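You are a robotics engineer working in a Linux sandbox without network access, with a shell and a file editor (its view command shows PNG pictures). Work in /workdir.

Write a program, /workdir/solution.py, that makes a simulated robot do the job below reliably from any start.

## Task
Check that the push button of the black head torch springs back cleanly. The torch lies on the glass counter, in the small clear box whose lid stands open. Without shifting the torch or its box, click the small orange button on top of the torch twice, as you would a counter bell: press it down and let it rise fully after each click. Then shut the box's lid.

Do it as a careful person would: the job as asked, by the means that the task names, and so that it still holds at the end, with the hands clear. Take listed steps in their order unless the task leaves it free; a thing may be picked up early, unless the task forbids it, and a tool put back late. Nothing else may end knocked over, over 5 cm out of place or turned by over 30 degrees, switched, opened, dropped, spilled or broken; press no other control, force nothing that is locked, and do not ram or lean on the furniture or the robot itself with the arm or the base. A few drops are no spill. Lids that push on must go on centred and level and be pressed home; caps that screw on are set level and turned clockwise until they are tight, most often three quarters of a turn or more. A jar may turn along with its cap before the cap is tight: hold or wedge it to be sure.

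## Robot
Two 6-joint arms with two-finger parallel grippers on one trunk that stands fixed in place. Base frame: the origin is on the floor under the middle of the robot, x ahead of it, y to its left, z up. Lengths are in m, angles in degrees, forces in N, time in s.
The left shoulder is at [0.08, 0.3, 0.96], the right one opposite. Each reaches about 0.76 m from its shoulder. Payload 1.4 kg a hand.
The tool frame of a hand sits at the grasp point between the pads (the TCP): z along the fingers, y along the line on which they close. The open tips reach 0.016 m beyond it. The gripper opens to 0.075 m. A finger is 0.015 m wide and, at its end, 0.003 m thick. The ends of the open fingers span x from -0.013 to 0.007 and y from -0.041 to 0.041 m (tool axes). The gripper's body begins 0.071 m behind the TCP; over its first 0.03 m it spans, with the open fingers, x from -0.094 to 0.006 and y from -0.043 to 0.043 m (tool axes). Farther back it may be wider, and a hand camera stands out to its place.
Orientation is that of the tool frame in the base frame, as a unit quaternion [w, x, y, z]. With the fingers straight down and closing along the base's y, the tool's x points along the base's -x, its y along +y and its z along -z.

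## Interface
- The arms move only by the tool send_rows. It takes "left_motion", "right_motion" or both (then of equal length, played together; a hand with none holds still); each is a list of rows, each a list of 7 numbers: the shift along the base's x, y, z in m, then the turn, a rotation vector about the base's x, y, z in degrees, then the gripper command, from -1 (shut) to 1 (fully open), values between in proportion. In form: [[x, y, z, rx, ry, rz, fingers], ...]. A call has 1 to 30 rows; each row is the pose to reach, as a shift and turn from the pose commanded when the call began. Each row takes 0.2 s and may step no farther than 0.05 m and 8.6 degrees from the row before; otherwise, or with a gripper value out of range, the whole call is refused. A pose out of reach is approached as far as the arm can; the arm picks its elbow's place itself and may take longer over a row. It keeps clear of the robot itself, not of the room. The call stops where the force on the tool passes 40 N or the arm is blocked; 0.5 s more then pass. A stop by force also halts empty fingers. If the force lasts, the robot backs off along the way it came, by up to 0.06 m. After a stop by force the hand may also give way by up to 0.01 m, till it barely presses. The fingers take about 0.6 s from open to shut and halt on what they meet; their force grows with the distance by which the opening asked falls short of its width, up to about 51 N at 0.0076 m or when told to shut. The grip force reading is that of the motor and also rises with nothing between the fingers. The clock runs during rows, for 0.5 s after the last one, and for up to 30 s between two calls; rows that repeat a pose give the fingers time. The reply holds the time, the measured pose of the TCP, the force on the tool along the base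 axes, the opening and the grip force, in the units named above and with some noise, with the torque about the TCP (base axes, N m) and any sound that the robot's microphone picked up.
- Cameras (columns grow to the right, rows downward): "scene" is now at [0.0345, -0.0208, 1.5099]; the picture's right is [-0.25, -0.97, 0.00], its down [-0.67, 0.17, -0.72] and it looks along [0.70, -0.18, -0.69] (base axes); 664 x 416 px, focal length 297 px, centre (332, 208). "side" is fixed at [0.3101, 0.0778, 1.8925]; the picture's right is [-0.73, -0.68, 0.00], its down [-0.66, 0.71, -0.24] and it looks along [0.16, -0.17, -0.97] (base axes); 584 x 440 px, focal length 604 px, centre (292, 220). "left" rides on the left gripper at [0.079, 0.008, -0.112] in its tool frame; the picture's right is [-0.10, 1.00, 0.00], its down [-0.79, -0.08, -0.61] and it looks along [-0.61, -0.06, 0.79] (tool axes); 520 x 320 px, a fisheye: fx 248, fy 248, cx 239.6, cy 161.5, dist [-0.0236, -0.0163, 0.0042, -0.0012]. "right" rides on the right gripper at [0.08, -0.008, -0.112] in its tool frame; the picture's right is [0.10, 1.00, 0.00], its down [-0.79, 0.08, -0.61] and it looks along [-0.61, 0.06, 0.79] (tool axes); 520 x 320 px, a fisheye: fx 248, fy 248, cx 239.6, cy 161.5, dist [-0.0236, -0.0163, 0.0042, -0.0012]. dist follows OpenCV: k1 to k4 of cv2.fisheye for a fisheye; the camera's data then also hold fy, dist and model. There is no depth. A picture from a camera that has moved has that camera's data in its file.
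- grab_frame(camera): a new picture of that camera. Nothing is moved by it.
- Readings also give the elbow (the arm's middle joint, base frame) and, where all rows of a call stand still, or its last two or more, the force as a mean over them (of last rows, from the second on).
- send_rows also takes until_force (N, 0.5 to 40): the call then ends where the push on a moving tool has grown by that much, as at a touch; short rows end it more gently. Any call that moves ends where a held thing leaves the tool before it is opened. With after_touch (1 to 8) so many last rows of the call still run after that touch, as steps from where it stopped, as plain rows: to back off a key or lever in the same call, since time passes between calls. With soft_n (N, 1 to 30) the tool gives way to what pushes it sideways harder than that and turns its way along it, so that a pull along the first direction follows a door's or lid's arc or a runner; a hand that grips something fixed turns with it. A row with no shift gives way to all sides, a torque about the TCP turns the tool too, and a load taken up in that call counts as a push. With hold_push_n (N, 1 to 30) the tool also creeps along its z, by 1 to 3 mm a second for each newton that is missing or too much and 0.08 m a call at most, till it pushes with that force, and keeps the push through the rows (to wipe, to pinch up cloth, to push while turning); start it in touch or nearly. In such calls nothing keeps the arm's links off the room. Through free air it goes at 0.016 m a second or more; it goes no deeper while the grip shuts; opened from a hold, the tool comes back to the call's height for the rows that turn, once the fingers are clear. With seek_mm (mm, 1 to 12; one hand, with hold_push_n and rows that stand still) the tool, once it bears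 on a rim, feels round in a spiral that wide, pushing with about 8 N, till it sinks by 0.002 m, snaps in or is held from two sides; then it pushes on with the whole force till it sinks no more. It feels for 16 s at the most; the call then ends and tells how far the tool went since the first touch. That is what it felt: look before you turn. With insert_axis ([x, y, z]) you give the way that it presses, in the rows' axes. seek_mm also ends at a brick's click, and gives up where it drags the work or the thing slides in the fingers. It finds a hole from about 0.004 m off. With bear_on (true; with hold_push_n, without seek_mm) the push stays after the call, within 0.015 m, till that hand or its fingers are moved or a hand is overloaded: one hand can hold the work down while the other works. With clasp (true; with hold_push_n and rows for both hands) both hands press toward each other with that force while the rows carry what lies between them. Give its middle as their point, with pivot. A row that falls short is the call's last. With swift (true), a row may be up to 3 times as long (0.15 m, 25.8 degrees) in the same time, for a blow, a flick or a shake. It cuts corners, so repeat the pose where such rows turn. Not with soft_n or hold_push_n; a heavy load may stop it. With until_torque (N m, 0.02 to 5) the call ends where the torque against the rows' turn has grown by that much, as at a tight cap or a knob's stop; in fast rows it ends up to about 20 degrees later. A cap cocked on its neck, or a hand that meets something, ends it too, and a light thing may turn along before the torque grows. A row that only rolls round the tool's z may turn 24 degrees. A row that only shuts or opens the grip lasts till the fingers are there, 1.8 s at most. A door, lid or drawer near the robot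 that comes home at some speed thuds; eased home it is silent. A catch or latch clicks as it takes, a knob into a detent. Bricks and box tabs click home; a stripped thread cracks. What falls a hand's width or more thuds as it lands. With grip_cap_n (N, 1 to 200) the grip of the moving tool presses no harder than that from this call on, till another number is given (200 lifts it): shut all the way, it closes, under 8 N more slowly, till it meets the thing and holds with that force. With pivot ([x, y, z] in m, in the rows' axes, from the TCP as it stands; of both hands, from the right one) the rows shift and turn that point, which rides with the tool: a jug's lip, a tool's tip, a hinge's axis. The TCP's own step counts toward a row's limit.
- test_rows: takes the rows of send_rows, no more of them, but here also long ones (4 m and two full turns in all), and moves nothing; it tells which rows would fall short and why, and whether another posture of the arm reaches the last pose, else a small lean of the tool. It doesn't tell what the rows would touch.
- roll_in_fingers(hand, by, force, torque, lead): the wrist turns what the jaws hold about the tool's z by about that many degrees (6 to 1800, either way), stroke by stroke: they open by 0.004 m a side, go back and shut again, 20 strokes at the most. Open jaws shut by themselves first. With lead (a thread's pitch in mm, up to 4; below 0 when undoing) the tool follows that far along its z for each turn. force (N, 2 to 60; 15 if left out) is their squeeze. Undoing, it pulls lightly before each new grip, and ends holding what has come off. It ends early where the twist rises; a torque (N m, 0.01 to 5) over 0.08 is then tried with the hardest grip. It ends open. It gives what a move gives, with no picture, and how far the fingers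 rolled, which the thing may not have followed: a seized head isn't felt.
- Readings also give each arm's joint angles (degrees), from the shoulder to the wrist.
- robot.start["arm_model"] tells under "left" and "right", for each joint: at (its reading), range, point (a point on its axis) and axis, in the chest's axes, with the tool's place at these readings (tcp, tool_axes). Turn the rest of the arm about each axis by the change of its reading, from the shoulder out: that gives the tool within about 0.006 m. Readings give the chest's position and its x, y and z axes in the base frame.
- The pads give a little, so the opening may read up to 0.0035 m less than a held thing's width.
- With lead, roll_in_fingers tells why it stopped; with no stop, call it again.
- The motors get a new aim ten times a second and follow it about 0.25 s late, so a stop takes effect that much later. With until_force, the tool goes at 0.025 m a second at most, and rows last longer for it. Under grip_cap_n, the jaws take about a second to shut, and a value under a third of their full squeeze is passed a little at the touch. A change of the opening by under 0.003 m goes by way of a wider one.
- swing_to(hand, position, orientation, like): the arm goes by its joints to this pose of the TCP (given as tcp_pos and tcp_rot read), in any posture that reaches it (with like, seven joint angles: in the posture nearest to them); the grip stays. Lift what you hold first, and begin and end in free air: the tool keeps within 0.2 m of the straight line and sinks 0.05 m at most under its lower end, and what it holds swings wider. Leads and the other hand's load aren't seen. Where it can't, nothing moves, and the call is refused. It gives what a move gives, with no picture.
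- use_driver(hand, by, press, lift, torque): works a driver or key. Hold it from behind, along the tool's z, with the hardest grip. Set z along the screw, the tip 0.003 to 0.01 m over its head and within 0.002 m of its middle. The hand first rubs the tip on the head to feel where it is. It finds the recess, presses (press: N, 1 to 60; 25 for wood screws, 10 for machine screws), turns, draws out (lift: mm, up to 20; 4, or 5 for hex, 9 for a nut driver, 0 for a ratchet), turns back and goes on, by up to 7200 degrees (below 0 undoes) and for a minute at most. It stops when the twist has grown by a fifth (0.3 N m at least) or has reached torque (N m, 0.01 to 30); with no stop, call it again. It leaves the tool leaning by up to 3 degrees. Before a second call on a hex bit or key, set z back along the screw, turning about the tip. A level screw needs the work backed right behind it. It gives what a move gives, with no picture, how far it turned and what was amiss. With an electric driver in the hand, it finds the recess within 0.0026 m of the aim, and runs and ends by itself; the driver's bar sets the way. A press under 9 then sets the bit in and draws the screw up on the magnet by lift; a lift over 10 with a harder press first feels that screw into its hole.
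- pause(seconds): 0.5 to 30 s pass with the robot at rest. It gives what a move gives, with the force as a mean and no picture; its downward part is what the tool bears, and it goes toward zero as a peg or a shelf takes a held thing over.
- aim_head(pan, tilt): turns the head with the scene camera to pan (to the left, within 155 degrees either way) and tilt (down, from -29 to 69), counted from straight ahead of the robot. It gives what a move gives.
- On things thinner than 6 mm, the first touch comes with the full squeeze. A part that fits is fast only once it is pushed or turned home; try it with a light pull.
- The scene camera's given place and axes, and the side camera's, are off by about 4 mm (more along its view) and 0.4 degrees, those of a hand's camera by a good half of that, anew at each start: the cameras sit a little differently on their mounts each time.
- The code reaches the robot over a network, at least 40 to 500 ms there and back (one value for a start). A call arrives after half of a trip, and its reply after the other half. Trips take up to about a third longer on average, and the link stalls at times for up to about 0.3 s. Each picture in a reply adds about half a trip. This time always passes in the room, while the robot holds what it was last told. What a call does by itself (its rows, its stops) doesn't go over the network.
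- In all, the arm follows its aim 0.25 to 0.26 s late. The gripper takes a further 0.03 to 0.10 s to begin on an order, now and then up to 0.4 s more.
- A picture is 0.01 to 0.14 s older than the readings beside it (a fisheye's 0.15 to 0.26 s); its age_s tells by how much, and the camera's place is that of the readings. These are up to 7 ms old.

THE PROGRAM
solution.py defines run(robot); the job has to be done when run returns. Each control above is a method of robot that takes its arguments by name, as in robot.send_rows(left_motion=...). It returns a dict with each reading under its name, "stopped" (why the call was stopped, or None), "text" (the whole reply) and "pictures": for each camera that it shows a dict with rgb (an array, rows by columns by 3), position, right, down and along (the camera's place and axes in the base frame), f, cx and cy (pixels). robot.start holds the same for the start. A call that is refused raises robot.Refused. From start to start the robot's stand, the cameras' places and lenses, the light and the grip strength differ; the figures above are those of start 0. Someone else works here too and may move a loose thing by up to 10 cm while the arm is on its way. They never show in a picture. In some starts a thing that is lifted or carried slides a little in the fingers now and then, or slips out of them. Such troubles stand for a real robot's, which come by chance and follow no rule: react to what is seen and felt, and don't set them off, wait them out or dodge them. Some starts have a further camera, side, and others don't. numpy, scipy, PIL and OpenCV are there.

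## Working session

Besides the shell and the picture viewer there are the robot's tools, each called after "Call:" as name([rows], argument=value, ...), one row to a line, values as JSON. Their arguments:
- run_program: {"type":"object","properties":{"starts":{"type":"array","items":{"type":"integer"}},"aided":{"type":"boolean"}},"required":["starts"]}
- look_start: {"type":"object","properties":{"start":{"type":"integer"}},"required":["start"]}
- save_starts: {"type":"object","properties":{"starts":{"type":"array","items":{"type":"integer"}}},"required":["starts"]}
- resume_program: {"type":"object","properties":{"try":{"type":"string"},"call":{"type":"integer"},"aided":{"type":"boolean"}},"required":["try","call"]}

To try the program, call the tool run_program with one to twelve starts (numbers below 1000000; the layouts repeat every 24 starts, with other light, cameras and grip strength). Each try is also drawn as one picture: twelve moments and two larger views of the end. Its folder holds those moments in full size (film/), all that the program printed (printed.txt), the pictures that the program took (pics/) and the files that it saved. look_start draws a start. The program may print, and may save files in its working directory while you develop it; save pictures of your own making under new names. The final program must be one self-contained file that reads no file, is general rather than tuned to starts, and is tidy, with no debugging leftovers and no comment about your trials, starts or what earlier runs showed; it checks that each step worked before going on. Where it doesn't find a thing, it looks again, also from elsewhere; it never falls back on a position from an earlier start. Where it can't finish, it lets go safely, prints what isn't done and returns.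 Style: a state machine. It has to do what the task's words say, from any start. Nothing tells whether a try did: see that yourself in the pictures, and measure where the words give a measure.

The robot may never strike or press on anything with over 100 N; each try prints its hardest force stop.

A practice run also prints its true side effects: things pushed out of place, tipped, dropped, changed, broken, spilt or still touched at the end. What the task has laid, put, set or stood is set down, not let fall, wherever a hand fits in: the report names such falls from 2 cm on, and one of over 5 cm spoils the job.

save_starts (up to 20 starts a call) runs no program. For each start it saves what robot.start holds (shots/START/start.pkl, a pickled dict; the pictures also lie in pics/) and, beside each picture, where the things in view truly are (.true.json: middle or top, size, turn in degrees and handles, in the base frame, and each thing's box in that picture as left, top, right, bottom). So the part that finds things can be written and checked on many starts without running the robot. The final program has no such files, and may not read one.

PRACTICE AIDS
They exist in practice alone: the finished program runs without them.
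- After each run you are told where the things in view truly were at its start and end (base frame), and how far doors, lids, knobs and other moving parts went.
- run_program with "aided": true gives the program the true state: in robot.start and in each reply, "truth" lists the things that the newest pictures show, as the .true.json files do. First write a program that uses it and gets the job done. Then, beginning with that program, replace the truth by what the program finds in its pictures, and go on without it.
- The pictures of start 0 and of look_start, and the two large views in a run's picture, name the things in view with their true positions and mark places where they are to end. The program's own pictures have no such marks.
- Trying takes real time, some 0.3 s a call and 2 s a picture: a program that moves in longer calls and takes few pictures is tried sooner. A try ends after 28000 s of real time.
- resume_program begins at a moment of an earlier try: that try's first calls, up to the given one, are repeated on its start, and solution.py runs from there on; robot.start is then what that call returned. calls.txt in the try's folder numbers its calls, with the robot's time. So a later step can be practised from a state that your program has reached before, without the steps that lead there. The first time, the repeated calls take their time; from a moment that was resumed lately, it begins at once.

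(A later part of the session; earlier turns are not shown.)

```bash
cd /workdir; ls -la . src runs; cat src/1_base.py src/2_torch.py
```

```text
.:
total 132
drwxr-xr-x  8 agent agent 4096 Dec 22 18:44 .
drwxr-xr-x 22 root  root  4096 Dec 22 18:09 ..
-rw-r--r--  1 agent agent  893 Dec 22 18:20 crop.py
-rw-r--r--  1 agent agent  800 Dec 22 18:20 exp1.py
-rw-r--r--  1 agent agent  962 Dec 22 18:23 exp2.py
-rw-r--r--  1 agent agent 1258 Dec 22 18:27 exp3.py
-rw-r--r--  1 agent agent 1476 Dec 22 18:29 exp4.py
-rw-r--r--  1 agent agent  812 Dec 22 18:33 exp5.py
-rw-r--r--  1 agent agent 1073 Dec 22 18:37 exp6.py
-rw-r--r--  1 agent agent 1340 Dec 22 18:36 fing.py
-rw-r--r--  1 agent agent 6615 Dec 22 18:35 fit.py
-rw-r--r--  1 agent agent 1012 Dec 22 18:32 ident.py
-rw-r--r--  1 agent agent 2477 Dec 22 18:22 kin.py
-rw-r--r--  1 agent agent 4159 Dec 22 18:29 lib_dev.py
-rw-r--r--  1 agent agent  572 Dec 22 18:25 mont.py
drwxr-xr-x  2 agent agent 4096 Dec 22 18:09 pics
-rw-r--r--  1 agent agent  810 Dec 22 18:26 plan3.py
-rw-r--r--  1 agent agent  547 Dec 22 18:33 plan5.py
-rw-r--r--  1 agent agent  499 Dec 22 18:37 plan6.py
-rw-r--r--  1 agent agent  749 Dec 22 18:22 reach.py
drwxr-xr-x 10 agent agent 4096 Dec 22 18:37 runs
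-rw-r--r--  1 agent agent  362 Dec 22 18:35 shape.json
drwxr-xr-x 42 agent agent 4096 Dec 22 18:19 shots
-rw-r--r--  1 agent agent 5232 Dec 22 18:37 solution.py
drwxr-xr-x  2 agent agent 4096 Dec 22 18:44 src
drwxr-xr-x  3 agent agent 4096 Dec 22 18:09 start0
-rw-r--r--  1 agent agent  734 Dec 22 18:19 summ.py
-rw-r--r--  1 agent agent  861 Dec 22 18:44 t_hand.py
-rw-r--r--  1 agent agent 1068 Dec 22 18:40 t_scene.py
drwxr-xr-x  2 agent agent 4096 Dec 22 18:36 v

runs:
total 40
drwxr-xr-x 10 agent agent 4096 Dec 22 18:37 .
drwxr-xr-x  8 agent agent 4096 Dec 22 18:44 ..
drwxr-xr-x  4 agent agent 4096 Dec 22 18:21 003_start0
drwxr-xr-x  4 agent agent 4096 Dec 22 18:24 004_start0
drwxr-xr-x  4 agent agent 4096 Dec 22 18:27 005_start0
drwxr-xr-x  4 agent agent 4096 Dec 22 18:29 006_start0
drwxr-xr-x  4 agent agent 4096 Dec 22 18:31 007_start0
drwxr-xr-x  4 agent agent 4096 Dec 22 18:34 008_start13
drwxr-xr-x  4 agent agent 4096 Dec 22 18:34 008_start9
drwxr-xr-x  4 agent agent 4096 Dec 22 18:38 009_start0

src:
total 36
drwxr-xr-x 2 agent agent 4096 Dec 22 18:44 .
drwxr-xr-x 8 agent agent 4096 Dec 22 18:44 ..
-rw-r--r-- 1 agent agent 4912 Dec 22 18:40 1_base.py
-rw-r--r-- 1 agent agent 7760 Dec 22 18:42 2_torch.py
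-rw-r--r-- 1 agent agent 8843 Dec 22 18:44 4_arm.py
"""Click the head torch's button twice, then shut the lid of its box.

The left hand finds the torch with its own camera, lines its shut fingertips up
over the button and presses straight down. The right hand then pushes the lid
along its arc until the catch takes.
"""
from dataclasses import dataclass

import cv2
import numpy as np
from scipy.ndimage import gaussian_filter, map_coordinates, maximum_filter
from scipy.optimize import least_squares
from scipy.spatial.transform import Rotation

UP = np.array([0.0, 0.0, 1.0])
COUNTER_HEIGHT = 0.90           # first guess only; the hand camera measures it

# Torch frame: origin on top of the button, x along the barrel to the lamp.
BUTTON_HEIGHT = 0.041           # over the counter
BUTTON_RADIUS = 0.00385
BUTTON_TRAVEL = 0.002
BARREL_Z = -0.0181
TORCH_NOD = 1.2                 # degrees by which it rests lamp down

# Tool frame: the shut fingers end in a chisel edge along x.
TIP = np.array([0.0, 0.0, 0.016])
TIP_HALF_THICKNESS = 0.0018
FINGER_FACE_X = 0.0065          # the face that the hand camera sees
FINGER_PROFILE = ((-0.050, -0.012, 0.016), (0.0225, 0.0069, TIP_HALF_THICKNESS))


class Trouble(Exception):
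    """A step cannot be finished."""


# ---------------------------------------------------------------- geometry

def turn(axis, degrees):
    return Rotation.from_euler(axis, degrees, degrees=True).as_matrix()


def from_rotvec(degrees):
    return Rotation.from_rotvec(degrees, degrees=True).as_matrix()


def to_rotvec(matrix):
    return Rotation.from_matrix(matrix).as_rotvec(degrees=True)


def bearing(vector):
    return float(np.degrees(np.arctan2(vector[1], vector[0])))


def hand_axes(heading, lean, roll):
    """Tool axes with the fingers leaning from straight down toward heading."""
    return turn("z", heading) @ turn("y", 180 - lean) @ turn("z", roll)


class View:
    """One picture with its camera model."""

    def __init__(self, picture):
        self.rgb = np.asarray(picture["rgb"], np.float32)
        self.position = np.array(picture["position"], float)
        self.axes = np.array([picture[k] for k in ("right", "down", "along")], float)
        self.focal = np.array([picture["f"], picture.get("fy", picture["f"])])
        self.centre = np.array([picture["cx"], picture["cy"]])
        self.fisheye = picture.get("dist") if picture.get("model") == "fisheye" else None
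        self.grey = gaussian_filter(self.rgb.mean(axis=2), 0.6)
        self.warmth = gaussian_filter(self.rgb[..., 0] - self.rgb[..., 2], 0.6)
        self.hidden = np.zeros(self.grey.shape, np.uint8)

    def _stretch(self, angle):
        return 1 + sum(k * angle ** (2 * i + 2) for i, k in enumerate(self.fisheye))

    def project(self, points):
        local = (np.asarray(points) - self.position) @ self.axes.T
        across, depth = local[..., :2], local[..., 2:]
        if self.fisheye is None:
            return self.centre + self.focal * across / np.maximum(depth, 1e-6)
        radius = np.maximum(np.linalg.norm(across, axis=-1, keepdims=True), 1e-9)
        angle = np.arctan2(radius, depth)
        return self.centre + self.focal * across / radius * angle * self._stretch(angle)

    def ray(self, pixel):
        across = (np.asarray(pixel, float) - self.centre) / self.focal
        radius = max(np.linalg.norm(across), 1e-9)
        angle = np.arctan(radius)
        if self.fisheye is not None:
            for _ in range(8):
                angle = radius / self._stretch(angle)
        return np.append(across / radius * np.sin(angle), np.cos(angle)) @ self.axes

    def shows(self, pixels):
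        height, width = self.grey.shape
        inside = np.all((pixels > 2) & (pixels < (width - 3, height - 3)), axis=-1)
        return inside & (sample(self.hidden, pixels, order=0) == 0)


def sample(image, pixels, order=1):
    return map_coordinates(image, [pixels[..., 1], pixels[..., 0]], order=order, mode="nearest")


def find_edges(image, pixels, normals, reach):
    """Offset along each normal to the nearest strong rise, and its steepness."""
    offsets = np.arange(-reach - 1, reach + 1.01, 0.25)
    lines = pixels[:, None] + offsets[None, :, None] * normals[:, None]
    sideways = (normals[:, ::-1] * (-1, 1))[:, None]
    values = np.mean([sample(image, lines + k * sideways) for k in (-0.7, 0, 0.7)], axis=0)
    slopes, offsets = (values[:, 8:] - values[:, :-8]) / 2, offsets[4:-4]
    best = np.argmax(slopes * np.exp(-0.5 * (offsets / reach) ** 2), axis=1)
    peaks = slopes[np.arange(len(pixels)), best]
    weights = np.clip(slopes - 0.6 * peaks[:, None], 0, None)
    weights *= np.abs(offsets[None] - offsets[best, None]) < 1.3
    found = (weights * offsets).sum(axis=1) / np.maximum(weights.sum(axis=1), 1e-9)
    return found, peaks * ((best > 0) & (best < len(offsets) - 1))


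def robust(errors, scale):
    return np.sign(errors) * scale * np.sqrt(np.log1p((errors / scale) ** 2))


# ---------------------------------------------------------------- seeing the torch

def torch_parts():
    """The torch as convex point clouds: back plate, barrel, lamp, button."""
    angles = np.linspace(0, 2 * np.pi, 48, endpoint=False)
    cos, sin, one = np.cos(angles), np.sin(angles), np.ones(48)

    def rings(*sections):
        return np.vstack([np.c_[x * one, r * cos, BARREL_Z + r * sin] for x, r in sections])

    steps, rounding = (-1, -0.4, 0.4, 1), 0.0037
    outward = np.array([(x, y, z) for x in steps for y in steps for z in steps])
    outward /= np.linalg.norm(outward, axis=1, keepdims=True)
    core = np.array([0.006, 0.025, 0.0189]) - rounding
    plate = (-0.01895, 0, BARREL_Z) + np.sign(outward) * core + outward * rounding
    barrel = rings((-0.0129, 0.0145), (0.0133, 0.0145))
    lamp = rings((0.0133, 0.0145), (0.0293, 0.0185), (0.0379, 0.0183))
    button = np.vstack([np.c_[BUTTON_RADIUS * cos, BUTTON_RADIUS * sin, z * one]
                        for z in (0, -0.003)])
    return [part @ turn("y", TORCH_NOD).T for part in (plate, barrel, lamp, button)]


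TORCH_PARTS = torch_parts()


@dataclass
class Pose:
    """Where a thing is seen, and how well its model matches the picture."""
    origin: np.ndarray
    axes: np.ndarray
    match: float = 0.0

    def place(self, points):
        return np.asarray(points) @ self.axes.T + self.origin

    def varied(self, change):
        """Turned by change[:3] degrees and shifted by change[3:] millimetres."""
        return Pose(self.origin + change[3:] * 1e-3, from_rotvec(change[:3]) @ self.axes)

    @property
    def yaw(self):
        return bearing(self.axes[:, 0])


def torch_outline(view, pose):
    """Model points on the torch's outline, their normals, and which are the button's."""
    hulls = []
    for part in TORCH_PARTS:
        pixels = view.project(pose.place(part))
        order = cv2.convexHull(pixels.astype(np.float32), returnPoints=False).ravel()
        corners = pixels[order]
        sides = np.roll(corners, -1, axis=0) - corners
        lengths = np.maximum(np.linalg.norm(sides, axis=1), 1e-9)
        hulls.append((part[order], corners, lengths, sides[:, ::-1] * (1, -1) / lengths[:, None]))
    pieces = []
    for index, (points, _, lengths, normals) in enumerate(hulls):
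        is_button = index == len(hulls) - 1
        run = np.append(0, np.cumsum(lengths))
        marks = np.linspace(0, run[-1], 40 if is_button else 90, endpoint=False)
        side = np.searchsorted(run, marks, side="right") - 1
        share = ((marks - run[side]) / lengths[side])[:, None]
        spots = points[side] * (1 - share) + np.roll(points, -1, axis=0)[side] * share
        pixels = view.project(pose.place(spots))
        keep = view.shows(pixels)
        if is_button:
            keep &= spots[:, 2] > -0.002
        else:
            for other, (_, corners, _, walls) in enumerate(hulls):
                if other != index:
                    keep &= ((pixels[:, None] - corners) * walls).sum(axis=2).max(axis=1) > 1
        pieces.append((spots[keep], normals[side][keep], np.full(keep.sum(), is_button)))
    return [np.concatenate(column) for column in zip(*pieces)]


def torch_edges(view, pose, reach):
    """The outline, with the edge pixels found near it and their weights."""
    points, normals, on_button = torch_outline(view, pose)
    pixels = view.project(pose.place(points))
    body = find_edges(view.grey, pixels, normals, reach)
    button = find_edges(-view.warmth, pixels, normals, min(reach, 3))
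    offsets, steepness = np.where(on_button, button, body)
    weights = np.clip((steepness - 2) / 6, 0, 1)
    return points, normals, on_button, pixels + offsets[:, None] * normals, weights


def fit_torch(view, guess):
    """Pull the model's outline onto the picture's edges."""
    size = view.focal[0] * 0.05 / np.linalg.norm(guess.origin - view.position)
    # The head camera is well calibrated but far; a hand camera is near but askew.
    slack = np.array([5, 5, 20, 50, 50, 30] if view.fisheye is not None else [0.1, 0.1, 20, 50, 50, 1])
    change = np.zeros(6)
    for reach in np.maximum(size * np.array([0.08, 0.05, 0.035, 0.02, 0.02]), 1.5):
        points, normals, on_button, found, weights = torch_edges(view, guess.varied(change), reach)
        if len(points) < 60:
            return Pose(guess.origin, guess.axes)
        if reach > 0.03 * size:
            weights = weights * (points[:, 2] > BARREL_Z - 0.006)   # the box's rim crosses lower down

        def errors(trial):
            return ((view.project(guess.varied(trial).place(points)) - found) * normals).sum(axis=1)

        change = least_squares(
            lambda trial: np.append(weights * robust(errors(trial), reach / 5), 0.5 * trial / slack),
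            change, method="lm").x
    pose = guess.varied(change)
    pose.match = float(np.mean(((np.abs(errors(change)) < 0.6) & (weights > 0.3))[~on_button]))
    return pose


def orange_spots(view):
    """Places on the buttons' level at which a small orange spot has a dark surround."""
    red, green, blue = np.moveaxis(view.rgb, 2, 0)
    orange = gaussian_filter(np.clip(np.minimum(red - green, 3 * (green - blue) + 10), 0, None), 1.0)
    peaks = (orange == maximum_filter(orange, 9)) & (orange > 12) & (view.hidden == 0)
    circle = np.array([(np.cos(a), np.sin(a)) for a in np.arange(24) * np.pi / 12])
    spots = []
    for pixel in np.argwhere(peaks)[:, ::-1]:
        ray = view.ray(pixel)
        distance = (COUNTER_HEIGHT + BUTTON_HEIGHT - view.position[2]) / min(ray[2], -1e-6)
        if not 0.08 < distance < 1.2:
            continue
        radius = view.focal[0] * BUTTON_RADIUS / distance
        ring = pixel + circle * (2 * radius + 1.5)
        peak = orange[pixel[1], pixel[0]]
        if np.percentile(sample(orange, ring), 80) > 0.35 * peak:
            continue
        patch = pixel + np.mgrid[-12:13, -12:13].reshape(2, -1).T
        weights = np.clip(sample(orange, patch) - peak / 2, 0, None)
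        weights *= np.linalg.norm(patch - pixel, axis=1) < 2 * radius + 1
        ray = view.ray(weights @ patch / weights.sum())
        darkness = np.percentile(sample(view.grey, ring), 40)
        spots.append((peak / (darkness + 10), view.position + ray * distance))
    return [place for _, place in sorted(spots, key=lambda spot: -spot[0])[:4]]


def outline_contrast(view, pose):
    """How much brighter the picture is just outside the outline than inside."""
    points, normals, on_button = torch_outline(view, pose)
    if len(points) < 60:
        return -1.0
    pixels = view.project(pose.place(points))[~on_button]
    step = normals[~on_button] * view.focal[0] * 0.004 / np.linalg.norm(pose.origin - view.position)
    outside, inside = sample(view.grey, pixels + step), sample(view.grey, pixels - step)
    return float(np.mean((outside - inside) / (outside + inside + 10)))


def find_torch(view, expected=None):
    """The torch's pose in this picture, or None."""
    if expected is not None:
        pose = fit_torch(view, expected)
        if pose.match > 0.8:
            return pose
    fits = [] if expected is None else [pose]
    scales = (0.93, 1.0, 1.07) if view.fisheye is not None else (1.0,)
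    for spot in orange_spots(view):
        guesses = [Pose(view.position + (spot - view.position) * scale, turn("z", yaw))
                   for yaw in range(0, 360, 10) for scale in scales]
        guesses.sort(key=lambda guess: -outline_contrast(view, guess))
        fits += [fit_torch(view, guess) for guess in guesses[:3]]
        if max(fit.match for fit in fits) > 0.8:
            break
    best = max(fits, key=lambda fit: fit.match, default=None)
    return best if best is not None and best.match > 0.65 else None
```

```bash
cd /workdir; cat src/4_arm.py; cat lib_dev.py; cat exp6.py
```

```text
# ---------------------------------------------------------------- the arms

JOINTS = [0, 1, 3, 4, 5, 6]     # the third of the seven listed joints is a dummy
SWIVEL, SHOULDER, ELBOW, WRIST_PITCH, WRIST_YAW, WRIST_ROLL = range(6)
JOINT_STIFFNESS = np.array([80.0, 80.0, 80.0, 10.0, 10.0, 10.0])    # N m / rad


class Arm:
    """One arm: its kinematics, its latest readings and its moves."""

    def __init__(self, robot, side):
        model = robot.start["arm_model"][side]
        chest = np.array(robot.start["chest position"])
        self.robot, self.side, self.reading = robot, side, robot.start
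        self.model_joints = np.array(model["at"])[JOINTS]
        self.limits = np.array(model["range"])[JOINTS]
        self.pivots = np.array(model["point"])[JOINTS] + chest
        self.hinges = np.array(model["axis"])[JOINTS]
        self.hinges /= np.linalg.norm(self.hinges, axis=1, keepdims=True)
        self.model_tool = Pose(np.array(model["tcp"]) + chest, np.array(model["tool_axes"]).T)
        self.camera = View(robot.start["pictures"][side])
        self.camera_axes = self.camera.axes @ self.tool.axes
        self.camera_place = (self.camera.position - self.tool.origin) @ self.tool.axes
        self.camera_shift = np.zeros(3)
        self.pictures = []
        self.sounds = []

    @property
    def joints(self):
        return np.array(self.reading[self.side + "_joint angles"])[JOINTS]

    @property
    def tool(self):
        w, x, y, z = self.reading[self.side + "_tcp_rot"]
        return Pose(np.array(self.reading[self.side + "_tcp_pos"]),
                    Rotation.from_quat([x, y, z, w]).as_matrix())

    def forward(self, joints):
        """The tool's pose at these joint angles, and the Jacobian of its tip (per radian)."""
        link, pivots, hinges = Pose(np.zeros(3), np.eye(3)), [], []
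        for pivot, hinge, angle in zip(self.pivots, self.hinges, joints - self.model_joints):
            pivots.append(link.place(pivot))
            hinges.append(link.axes @ hinge)
            swing = from_rotvec(hinge * angle)
            link = Pose(link.place(pivot - swing @ pivot), link.axes @ swing)
        tool = Pose(link.place(self.model_tool.origin), link.axes @ self.model_tool.axes)
        return tool, np.hstack([np.cross(hinges, tool.place(TIP) - pivots), hinges]).T

    def inverse(self, tip, axes):
        """Joint angles that give this fingertip pose with room to spare, or None."""
        joints = self.model_joints.copy()
        weight = np.array([1, 1, 1, 0.2, 0.2, 0.2])
        for _ in range(40):
            tool, jacobian = self.forward(joints)
            error = np.append(tip - tool.place(TIP), np.radians(to_rotvec(axes @ tool.axes.T))) * weight
            if np.linalg.norm(error) < 1e-4:
                inside = np.all((joints > self.limits[:, 0] + 6) & (joints < self.limits[:, 1] - 6))
                return joints if inside and joints[ELBOW] > 38 else None
            jacobian = jacobian * weight[:, None]
            step = jacobian.T @ np.linalg.solve(jacobian @ jacobian.T + 1e-5 * np.eye(6), error)
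            joints += np.degrees(step) * min(1, 0.3 / np.abs(step).max())
        return None

    def play(self, poses, rest=2):
        """Follow tool poses, the first being the present one, with the fingers shut."""
        poses = list(poses) + [poses[-1]] * rest
        for first in range(0, len(poses) - 1, 30):
            start = poses[first]
            rows = [[*(pose.origin - start.origin).tolist(),
                     *to_rotvec(pose.axes @ start.axes.T).tolist(), -1.0]
                    for pose in poses[first + 1:first + 31]]
            self.reading = self.robot.send_rows(**{self.side + "_motion": rows})
            self.sounds += [line for line in self.reading["text"].splitlines() if line.startswith("heard")]
            if self.reading["stopped"]:
                raise Trouble(f"the {self.side} hand was stopped: {self.reading['stopped']}")

    def turn_joints(self, *changes, pace=0.025, rest=2):
        """Turn the joints by each of these changes in turn, at pace metres a row."""
        joints = self.joints
        poses = [self.forward(joints)[0]]
        for change in changes:
            before, after = poses[-1], self.forward(joints + change)[0]
            rows = int(np.ceil(max(np.linalg.norm(after.origin - before.origin) / pace,
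                                   np.linalg.norm(to_rotvec(after.axes @ before.axes.T)) / 6,
                                   np.abs(change).max() / 6, 1)))
            poses += [self.forward(joints + change * row / rows)[0] for row in range(1, rows + 1)]
            joints = joints + change
        self.play(poses, rest)

    def shift(self, offset, pace=0.025):
        """Move the hand in a straight line without turning it."""
        tool = self.tool
        rows = max(1, int(np.ceil(np.linalg.norm(offset) / pace)))
        self.play([Pose(tool.origin + offset * row / rows, tool.axes) for row in range(rows + 1)])

    def go(self, tip, axes, pace=0.025):
        """Bring the fingertips to a pose, as the motors read it."""
        joints = self.inverse(tip, axes)
        if joints is None:
            raise Trouble(f"the {self.side} hand cannot reach the box")
        for _ in range(3):
            self.turn_joints(joints - self.joints, pace=pace)
            if np.linalg.norm(self.tool.place(TIP) - tip) < 0.02:
                return
        raise Trouble(f"the {self.side} hand does not get where it is sent")

    def creep(self, offset):
        """Shift the fingertips finely, feeding the joints until friction lets them go."""
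        used = [SHOULDER, WRIST_PITCH, WRIST_YAW]
        goal = self.tool.place(TIP) + offset
        for _ in range(10):
            before = self.joints
            levers = np.radians(self.forward(before)[1][:3, used])
            wanted = np.linalg.solve(levers, goal - self.tool.place(TIP))
            due = np.abs(wanted) * np.linalg.norm(levers, axis=0) > (0.0015, 0.0005, 0.0005)
            if not due.any():
                return
            change = np.zeros(6)
            change[used] = due * np.sign(wanted) * np.maximum(np.abs(wanted), 0.25)
            self.turn_joints(change, pace=0.005, rest=1)

    def look(self):
        """A new picture of the hand camera, with the fingers masked out."""
        view = View(self.robot.grab_frame(camera=self.side)["pictures"][self.side])
        self.pictures.append(view.grey)
        points, normals = self.finger_outline()
        margin = self.camera_view(points) + normals * 4
        cv2.fillConvexPoly(view.hidden, cv2.convexHull(margin.astype(np.int32)), 1)
        view.hidden[int(margin[:, 1].max()):] = 1
        return view

    def camera_view(self, points):
        """Pixels of tool-frame points in this hand's camera."""
        local = (points - self.camera_place - self.camera_shift) @ self.camera_axes.T
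        return self.camera.project(self.camera.position + local @ self.camera.axes)

    def finger_outline(self):
        """Tool-frame points on the outline of the shut fingers, and their normals in the picture."""
        z = np.linspace(-0.048, 0.014, 32)
        side = np.c_[np.full_like(z, FINGER_FACE_X), np.interp(z, *FINGER_PROFILE), z]
        end = np.array([(FINGER_FACE_X, y, TIP[2]) for y in np.linspace(0.0006, -0.0006, 6)])
        pieces = (side, end, side[::-1] * (1, -1, 1))
        along = np.vstack([np.gradient(self.camera_view(piece), axis=0) for piece in pieces])
        return np.vstack(pieces), along[:, ::-1] * (-1, 1) / np.linalg.norm(along, axis=1, keepdims=True)

    def calibrate(self):
        """Find how the camera sits on its mount from the fingers' outline; False if unclear."""
        blend = np.mean(self.pictures, axis=0)
        for reach in (8, 4, 2, 2):
            points, normals = self.finger_outline()
            pixels = self.camera_view(points)
            offsets, steepness = find_edges(blend, pixels, normals, reach)
            found, weights = pixels + offsets[:, None] * normals, np.clip((steepness - 2) / 8, 0, 1)

            def errors(move):
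                return ((self.camera_view(points - move * 1e-3) - found) * normals).sum(axis=1)

            move = least_squares(
                lambda move: np.append(weights * robust(errors(move), reach / 4),
                                       0.1 * (move + self.camera_shift * 1e3)),
                np.zeros(3), method="lm").x
            fits = (np.abs(errors(move)) < 0.8) & (weights > 0.3)
            self.camera_shift = self.camera_shift + move * 1e-3
        return fits.mean() > 0.7

    def tool_in(self, view):
        """The tool's pose where this picture's camera places it."""
        axes = view.axes.T @ self.camera_axes
        return Pose(view.position - axes @ (self.camera_place + self.camera_shift), axes)


import numpy as np, pickle, cv2, math
from scipy.spatial.transform import Rotation as Rot
np.set_printoptions(precision=4,suppress=True,linewidth=160)
DOWN=np.array([[-1.,0,0],[0,1,0],[0,0,-1]])
def quatR(q): return Rot.from_quat([q[1],q[2],q[3],q[0]]).as_matrix()
class Dev:
    def __init__(s,robot):
        s.r=robot; s.last=robot.start; s.log=[('start',{},robot.start)]; s.grip={'left':1.,'right':1.}
    def call(s,name,**k):
        o=getattr(s.r,name)(**k); s.log.append((name,k,o))
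        if 'left_tcp_pos' in o: s.last=o
        return o
    def pos(s,h): return np.array(s.last[h+'_tcp_pos'])
    def R(s,h): return quatR(s.last[h+'_tcp_rot'])
    def show(s,h,tag=''):
        o=s.last
        print(tag,'t=%.1f'%o['clock'],s.pos(h),'rv',np.round(Rot.from_matrix(s.R(h)@DOWN.T).as_rotvec(degrees=True),2),'F',o[h+'_contact_force'],'w',o[h+'_grip_width'],'stop',o['stopped'],'J',o[h+'_joint angles'], {k:v for k,v in o.items() if 'sound' in k or 'heard' in k})
    def rel(s,h,d,rv=(0,0,0),step=0.03,hold=0,**k):
        d=np.array(d,float);rv=np.array(rv,float)
        n=max(1,int(math.ceil(max(np.linalg.norm(d)/step,np.linalg.norm(rv)/6))))
        rows=[[*map(float,d*(i+1)/n),*map(float,rv*(i+1)/n),s.grip[h]] for i in range(n)]
        rows+=[rows[-1]]*hold
        return s.call('send_rows',**{h+'_motion':rows},**k)
    def to(s,h,p,R=None,**k):
        rv=(0,0,0) if R is None else Rot.from_matrix(R@s.R(h).T).as_rotvec(degrees=True)
        return s.rel(h,np.array(p)-s.pos(h),rv,**k)
    def save(s): pickle.dump(s.log,open('log.pkl','wb'))
class Kin:
    def __init__(s,start,h):
        m=start['arm_model'][h]; s.m=m
        s.at=np.array(m['at']); s.rng=np.array(m['range']); s.pt=np.array(m['point']); s.ax=np.array(m['axis'])
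        s.tcp=np.array(m['tcp']); s.T=np.array(m['tool_axes']).T; s.c=np.array(start['chest position'])
        s.idx=[i for i in range(7) if np.linalg.norm(s.ax[i])>.5]
    def fk(s,q,pts=False):
        R=np.eye(3);t=np.zeros(3);P=[];A=[]
        for i in s.idx:
            P.append(R@s.pt[i]+t+s.c);A.append(R@s.ax[i]/np.linalg.norm(s.ax[i]))
            Ri=Rot.from_rotvec(s.ax[i]/np.linalg.norm(s.ax[i])*np.radians(q[i]-s.at[i])).as_matrix()
            t=t+R@(s.pt[i]-Ri@s.pt[i]); R=R@Ri
        if pts: return R@s.tcp+t+s.c,R@s.T,np.array(P),np.array(A)
        return R@s.tcp+t+s.c,R@s.T
    def ik(s,p,R,q0=None):
        q=(s.at if q0 is None else q0).copy()
        for it in range(60):
            a,b,P,A=s.fk(q,True)
            e=np.r_[p-a,Rot.from_matrix(R@b.T).as_rotvec()*.2]
            if np.linalg.norm(e)<1e-5: break
            J=np.vstack([np.cross(A,a-P).T,A.T*.2])
            dq=J.T@np.linalg.solve(J@J.T+1e-5*np.eye(6),e)
            dq*=min(1,.3/np.abs(dq).max())
            q[s.idx]+=np.degrees(dq)
        return q,np.linalg.norm(e)
def ori(yaw,pitch,roll=0):
    # pitch>0: fingers lean forward (away from the robot) along heading yaw
    return (Rot.from_euler('z',yaw,degrees=True)*Rot.from_euler('y',-pitch,degrees=True)*Rot.from_euler('x',roll,degrees=True)).as_matrix()@DOWN

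def ori2(yaw,pitch,spin): return ori(yaw,pitch)@Rot.from_euler('z',spin,degrees=True).as_matrix()
def truth(o): return {x['name']:x for x in o['truth']}
def ray(pic,uv):
    uv=np.atleast_2d(np.array(uv,float))
    x=(uv[:,0]-pic['cx'])/pic['f']; y=(uv[:,1]-pic['cy'])/pic.get('fy',pic['f'])
    if pic.get('model')=='fisheye':
        rd=np.maximum(np.hypot(x,y),1e-9); th=rd.copy(); k=pic['dist']
        for _ in range(8): th=rd/(1+k[0]*th**2+k[1]*th**4+k[2]*th**6+k[3]*th**8)
        v=np.c_[x/rd*np.sin(th),y/rd*np.sin(th),np.cos(th)]
    else: v=np.c_[x,y,np.ones_like(x)]; v/=np.linalg.norm(v,axis=1)[:,None]
    return v@np.array([pic['right'],pic['down'],pic['along']])
def proj(pic,P):
    v=(np.atleast_2d(P)-pic['position'])@np.array([pic['right'],pic['down'],pic['along']]).T
    if pic.get('model')=='fisheye':
        r=np.maximum(np.hypot(v[:,0],v[:,1]),1e-9); th=np.arctan2(r,v[:,2]); k=pic['dist']
        s=th*(1+k[0]*th**2+k[1]*th**4+k[2]*th**6+k[3]*th**8)/r
    else: s=1/v[:,2]
    return np.c_[pic['cx']+pic['f']*v[:,0]*s,pic['cy']+pic.get('fy',pic['f'])*v[:,1]*s]
def run(robot):
    d=Dev(robot)
    t=truth(robot.start)
    piv=np.array(t['torch box lid']['pivot'])
    h='right'; d.grip[h]=-1
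    if d.pos(h)[2]<1: d.rel(h,[0,0,1.02-d.pos(h)[2]])
    R=ori2(45,50,0)
    P=lambda a,r=.08,o=.008: piv+[0,r*np.cos(np.radians(a))-o*np.sin(np.radians(a)),r*np.sin(np.radians(a))+o*np.cos(np.radians(a))]-R[:,2]*.016
    d.to(h,P(105,o=.08)+[-.05,0,.03],R,hold=1)
    d.to(h,P(105,o=.03),R,hold=1); d.call('grab_frame',camera=h)
    cur=P(105,o=.03)
    for a in list(range(105,-1,-7))+[-4,-8,-12,-16]:
        p=P(a) if a>=0 else P(0)+[0,0,a*.0014]
        o=d.rel(h,p-cur,step=.01,hold=1);cur=p
        g=d.call('grab_frame',camera='scene' if a%2 else h);t=truth(g)
        print(a,d.pos(h)-p,o[h+'_contact_force'],t['torch box lid']['now'],t.get('clear torch box',{}).get('centre'),[l for l in o['text'].split('\n') if not l.startswith(('left','right','chest','head','clock'))])
    d.rel(h,[0,0,.06]);d.call('grab_frame',camera=h);d.rel(h,[-.06,-.08,.03]);d.call('grab_frame',camera=h);d.call('grab_frame',camera='scene')
    d.save()
```

```bash
cd /workdir; cat exp4.py exp5.py t_hand.py t_scene.py mont.py; cat runs/007_start0/printed.txt | cut -c1-260 | head -60; cat runs/008_start9/printed.txt | cut -c1-260; nproc
```

```text
def run(robot):
    d=Dev(robot)
    t=truth(robot.start)
    c=np.array(t['head torch']['centre']); b=np.array([c[0]-0.006,c[1],0.941])
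    def snap(*cams):
        for cam in cams: d.call('grab_frame',camera=cam)
    def tcp(h,p,R,tag='',n=1):
        for i in range(n): d.to(h,np.array(p),R,hold=1)
    for h in ('left','right'):
        d.grip[h]=-1
        d.rel(h,[0,0,1.02-d.pos(h)[2]])
    tcp('left',[.38,.2,1.07],ori2(-20,45,0))
    tcp('right',[.38,-.2,1.1],ori2(20,45,0))
    tcp('right',[.53,-.06,1.12],ori2(40,50,0))
    p=d.call('grab_frame',camera='right')['pictures']['right']
    L=p['position']+ray(p,[350,110])[0]*.1
    print(L)
    tcp('left',L+[-.02,.05,0],ori2(-25,55,0));snap('right')
    tcp('left',L,ori2(-25,55,0));snap('right','left')
    tcp('left',L+[0,-.015,0],ori2(-25,55,0));snap('right')
    tcp('left',L+[-.02,.02,0],ori2(-25,55,0))
    tcp('left',L+[-.02,.02,0],ori2(-25,55,90));snap('right')
    tcp('left',[.38,.2,1.07],ori2(-20,45,0))
    tcp('right',[.35,-.3,1.1],ori2(0,45,0))
    h='left'
    P=np.array([.54,.09,.9])
    az=np.degrees(np.arctan2(P[1]-.3,P[0]-.06))
    R=ori2(az,30,-90)
    tcp(h,[.42,.15,1.05],R)
    tcp(h,P+[0,0,.05],R,n=2)
    def sh(tag):
        o=d.last; print(tag,d.pos(h),o[h+'_contact_force'],o[h+'_moment'],o[h+'_joint angles'],o['stopped'] or '')
    sh('s')
    for i in range(14): d.rel(h,[0,0,-.004],hold=2); sh('dn%d'%i)
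    for i in range(10): d.rel(h,[0,0,.004],hold=2); sh('up%d'%i)
    d.save()
def run(robot):
    d=Dev(robot)
    t=truth(robot.start)
    c=np.array(t['head torch']['centre']); b=np.array([c[0]-0.006,c[1],0.941])
    def snap(*cams):
        for cam in cams: d.call('grab_frame',camera=cam)
    h='left'; d.grip[h]=-1
    if d.pos(h)[2]<1: d.rel(h,[0,0,1.02-d.pos(h)[2]])
    d.to(h,[.38,.2,1.07],ori2(-20,40,0),hold=1);snap(h)
    for yaw,pitch,spin,off in [(-28,35,0,(-.03,.03,.07)),(-28,30,-90,(-.03,.02,.06)),(-28,25,-105,(0,0,.025)),(-28,30,-90,(0,0,.03)),(-28,30,-45,(0,0,.03)),(0,35,-30,(0,0,.03)),(0,45,0,(0,0,.03)),(-28,35,0,(0,0,.03)),(-60,35,0,(0,0,.03)),(-85,35,0,(0,0,.03)),(-85,50,0,(0,0.0,.03)),(-85,35,0,(0,0.03,.05)),(-40,30,50,(0,0.03,.05)),(-28,30,90,(0,0.035,.05))]:
        R=ori2(yaw,pitch,spin); p=b+off-R[:,2]*.016
        d.to(h,p,R,hold=1); snap(h)
    d.save()
import pickle,os,json,time,sys
exec(open('src/1_base.py').read()+open('src/2_torch.py').read()+open('src/4_arm.py').read())
np.set_printoptions(precision=3,suppress=True,linewidth=160)
class Fake:
    def grab_frame(s,camera): return s.o
for run in ('runs/006_start0','runs/008_start9','runs/008_start13'):
    log=pickle.load(open(run+'/log.pkl','rb'));r=Fake();r.start=log[0][2];a=Arm(r,'left')
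    t={x['name']:x for x in r.start['truth']}['head torch']['centre'];b=np.array([t[0]-.006,t[1],.941])
    for n,k,o in log:
        if n=='grab_frame' and k['camera']=='left':
            r.o=o;v=a.look();ok=a.calibrate();t0=time.time();p=find_torch(v)
            print(run[-3:],ok,a.camera_shift*1e3,'d%.2f'%np.linalg.norm(b-v.position),None if p is None else (np.round((p.origin-b)*1e3,1),to_rotvec(p.axes).round(1),round(p.match,2)),round(time.time()-t0,1))
import pickle,os,json,time,sys
exec(open('src/1_base.py').read()+open('src/2_torch.py').read())
np.set_printoptions(precision=3,suppress=True,linewidth=160)
for s in sorted(map(int,os.listdir('shots'))):
    st=pickle.load(open(f'shots/{s}/start.pkl','rb'));out=''
    for cam in ('scene',):
        t={x['name']:x for x in json.load(open(f'shots/{s}/pics/000_{cam}.true.json'))['things']}['head torch']['centre']
        b=np.array([t[0]-.006,t[1],.941]);v=View(st['pictures'][cam]);t0=time.time()
        p=find_torch(v);sp=orange_spots(v)
        others=[]
        for spot in sp:
            if np.linalg.norm(spot-b)>.03:
                g=sorted([Pose(spot,turn('z',y)) for y in range(0,360,10)],key=lambda g:-outline_contrast(v,g))
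                others.append(round(max(fit_torch(v,x).match for x in g[:3]),2))
        out+=str((None if p is None else (np.round((p.origin-b)*1e3,1),round(p.yaw,1),round(p.match,2),round(outline_contrast(v,p),2)),[int(np.linalg.norm(x-b)<.03) for x in sp],others,round(time.time()-t0,1)))
    print(s,out.replace('array',''))
import sys,cv2,glob,numpy as np
from crop import tile
# usage: mont.py out ncols scale files...
out,n,sc=sys.argv[1],int(sys.argv[2]),float(sys.argv[3])
ims=[]
for f in sys.argv[4:]:
    crop=None
    if ':' in f: f,c=f.split(':');crop=list(map(int,c.split(',')))
    im=cv2.imread(f)
    if crop: im=im[crop[1]:crop[3],crop[0]:crop[2]]
    im=cv2.resize(im,None,fx=sc,fy=sc,interpolation=cv2.INTER_CUBIC if sc>1 else cv2.INTER_AREA)
    cv2.putText(im,f.split('/')[-3][-12:]+' '+f.split('/')[-1],(3,12),0,.4,(0,255,255),1)
    ims.append(im)
cv2.imwrite(out,tile(ims,n))
[ 0.4657 -0.0667  1.1088]
s [0.5408 0.0881 0.9509] [-4.0, 1.7, -0.4] [0.01, 0.04, -0.04] [18.2, 31.2, 0.0, 78.7, 40.2, 87.4, 85.4] 
dn0 [0.5427 0.0865 0.9516] [0.7, 0.4, 2.1] [-0.02, 0.05, -0.04] [18.3, 31.1, 0.0, 78.9, 39.4, 87.5, 85.5] 
dn1 [0.5426 0.0864 0.9485] [-0.3, 1.0, 0.6] [-0.01, 0.1, -0.08] [18.3, 31.1, 0.0, 79.7, 38.5, 87.5, 85.5] 
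dn2 [0.5417 0.0865 0.9435] [0.7, 0.9, 1.9] [0.02, 0.07, -0.07] [18.3, 31.1, 0.0, 80.7, 37.7, 87.5, 85.5] 
dn3 [0.5415 0.0864 0.9408] [0.0, 0.4, 0.6] [0.03, 0.04, -0.12] [18.3, 31.2, 0.0, 81.3, 36.9, 87.5, 85.5] 
dn4 [0.5418 0.0863 0.9371] [0.4, 0.9, 1.5] [-0.01, 0.06, -0.1] [18.4, 31.3, 0.0, 82.0, 36.0, 87.5, 85.5] 
dn5 [0.5415 0.0863 0.9321] [-0.2, 0.4, 1.2] [0.02, 0.06, -0.09] [18.4, 31.6, 0.0, 82.6, 35.2, 87.5, 85.5] 
dn6 [0.5418 0.086  0.9284] [0.2, 0.7, 1.1] [0.01, 0.07, -0.1] [18.4, 31.8, 0.0, 83.2, 34.3, 87.5, 85.5] 
dn7 [0.5417 0.0858 0.9232] [-0.6, 1.1, 1.5] [-0.03, 0.06, -0.07] [18.4, 32.0, 0.0, 84.1, 33.3, 87.5, 85.5] 
dn8 [0.5419 0.0857 0.9194] [0.3, 0.9, 1.8] [0.01, 0.05, -0.07] [18.4, 32.2, 0.0, 84.6, 32.6, 87.5, 85.5] 
dn9 [0.5428 0.0855 0.9153] [1.1, 0.4, 2.8] [0.04, 0.05, -0.07] [18.4, 32.6, 0.0, 84.9, 31.8, 87.5, 85.6] 
dn10 [0.5421 0.0855 0.9112] [-0.6, 0.4, 1.6] [-0.02, 0.07, -0.08] [18.4, 32.8, 0.0, 85.7, 31.0, 87.5, 85.6] 
dn11 [0.5421 0.0853 0.9069] [0.6, 0.8, 2.2] [0.0, 0.06, -0.01] [18.5, 33.0, 0.0, 86.3, 30.0, 87.5, 85.6] 
dn12 [0.5431 0.085  0.9065] [-0.9, 2.0, 3.5] [0.01, 0.11, -0.03] [18.5, 33.1, 0.0, 86.4, 29.7, 87.5, 85.6] 
dn13 [0.5447 0.0843 0.906 ] [0.7, 0.2, 4.6] [0.04, 0.09, -0.01] [18.5, 33.1, 0.0, 86.7, 28.8, 87.5, 85.6] 
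up0 [0.5448 0.0844 0.9061] [-2.4, 1.2, 2.2] [0.02, -0.03, -0.04] [18.5, 33.2, 0.0, 86.6, 28.8, 87.5, 85.6] 
up1 [0.5448 0.0844 0.9062] [-4.2, 0.5, 0.5] [-0.05, -0.08, -0.08] [18.5, 33.2, 0.0, 86.6, 28.9, 87.5, 85.6] 
up2 [0.5432 0.0848 0.9068] [-5.0, 1.5, -1.7] [-0.05, -0.08, -0.05] [18.5, 33.2, 0.0, 86.2, 29.8, 87.5, 85.6] 
up3 [0.5415 0.0851 0.9071] [-1.7, 1.7, -2.0] [-0.06, -0.07, -0.07] [18.5, 33.1, 0.0, 85.9, 30.7, 87.6, 85.7] 
up4 [0.5411 0.0855 0.909 ] [-1.4, 1.1, -1.2] [-0.01, -0.08, -0.07] [18.5, 33.1, 0.0, 85.2, 31.7, 87.5, 85.7] 
up5 [0.5405 0.0851 0.9104] [-1.6, 1.2, -1.7] [-0.01, -0.04, -0.06] [18.5, 33.1, 0.0, 84.9, 32.3, 87.6, 85.7] 
up6 [0.54   0.0857 0.9117] [0.1, 0.3, -1.4] [-0.05, -0.05, -0.04] [18.5, 33.1, 0.0, 84.4, 33.2, 87.6, 85.7] 
up7 [0.5403 0.0857 0.915 ] [-0.4, 0.4, -1.6] [-0.04, -0.04, -0.02] [18.5, 33.1, 0.0, 83.6, 34.0, 87.6, 85.7] 
up8 [0.5408 0.0857 0.9189] [-0.1, 0.4, -1.2] [-0.03, -0.04, 0.0] [18.5, 33.0, 0.0, 82.8, 35.0, 87.6, 85.7] 
up9 [0.5403 0.0856 0.9219] [0.6, -0.4, -2.4] [0.0, -0.05, -0.04] [18.5, 32.8, 0.0, 82.5, 35.5, 87.6, 85.7] 
2
```

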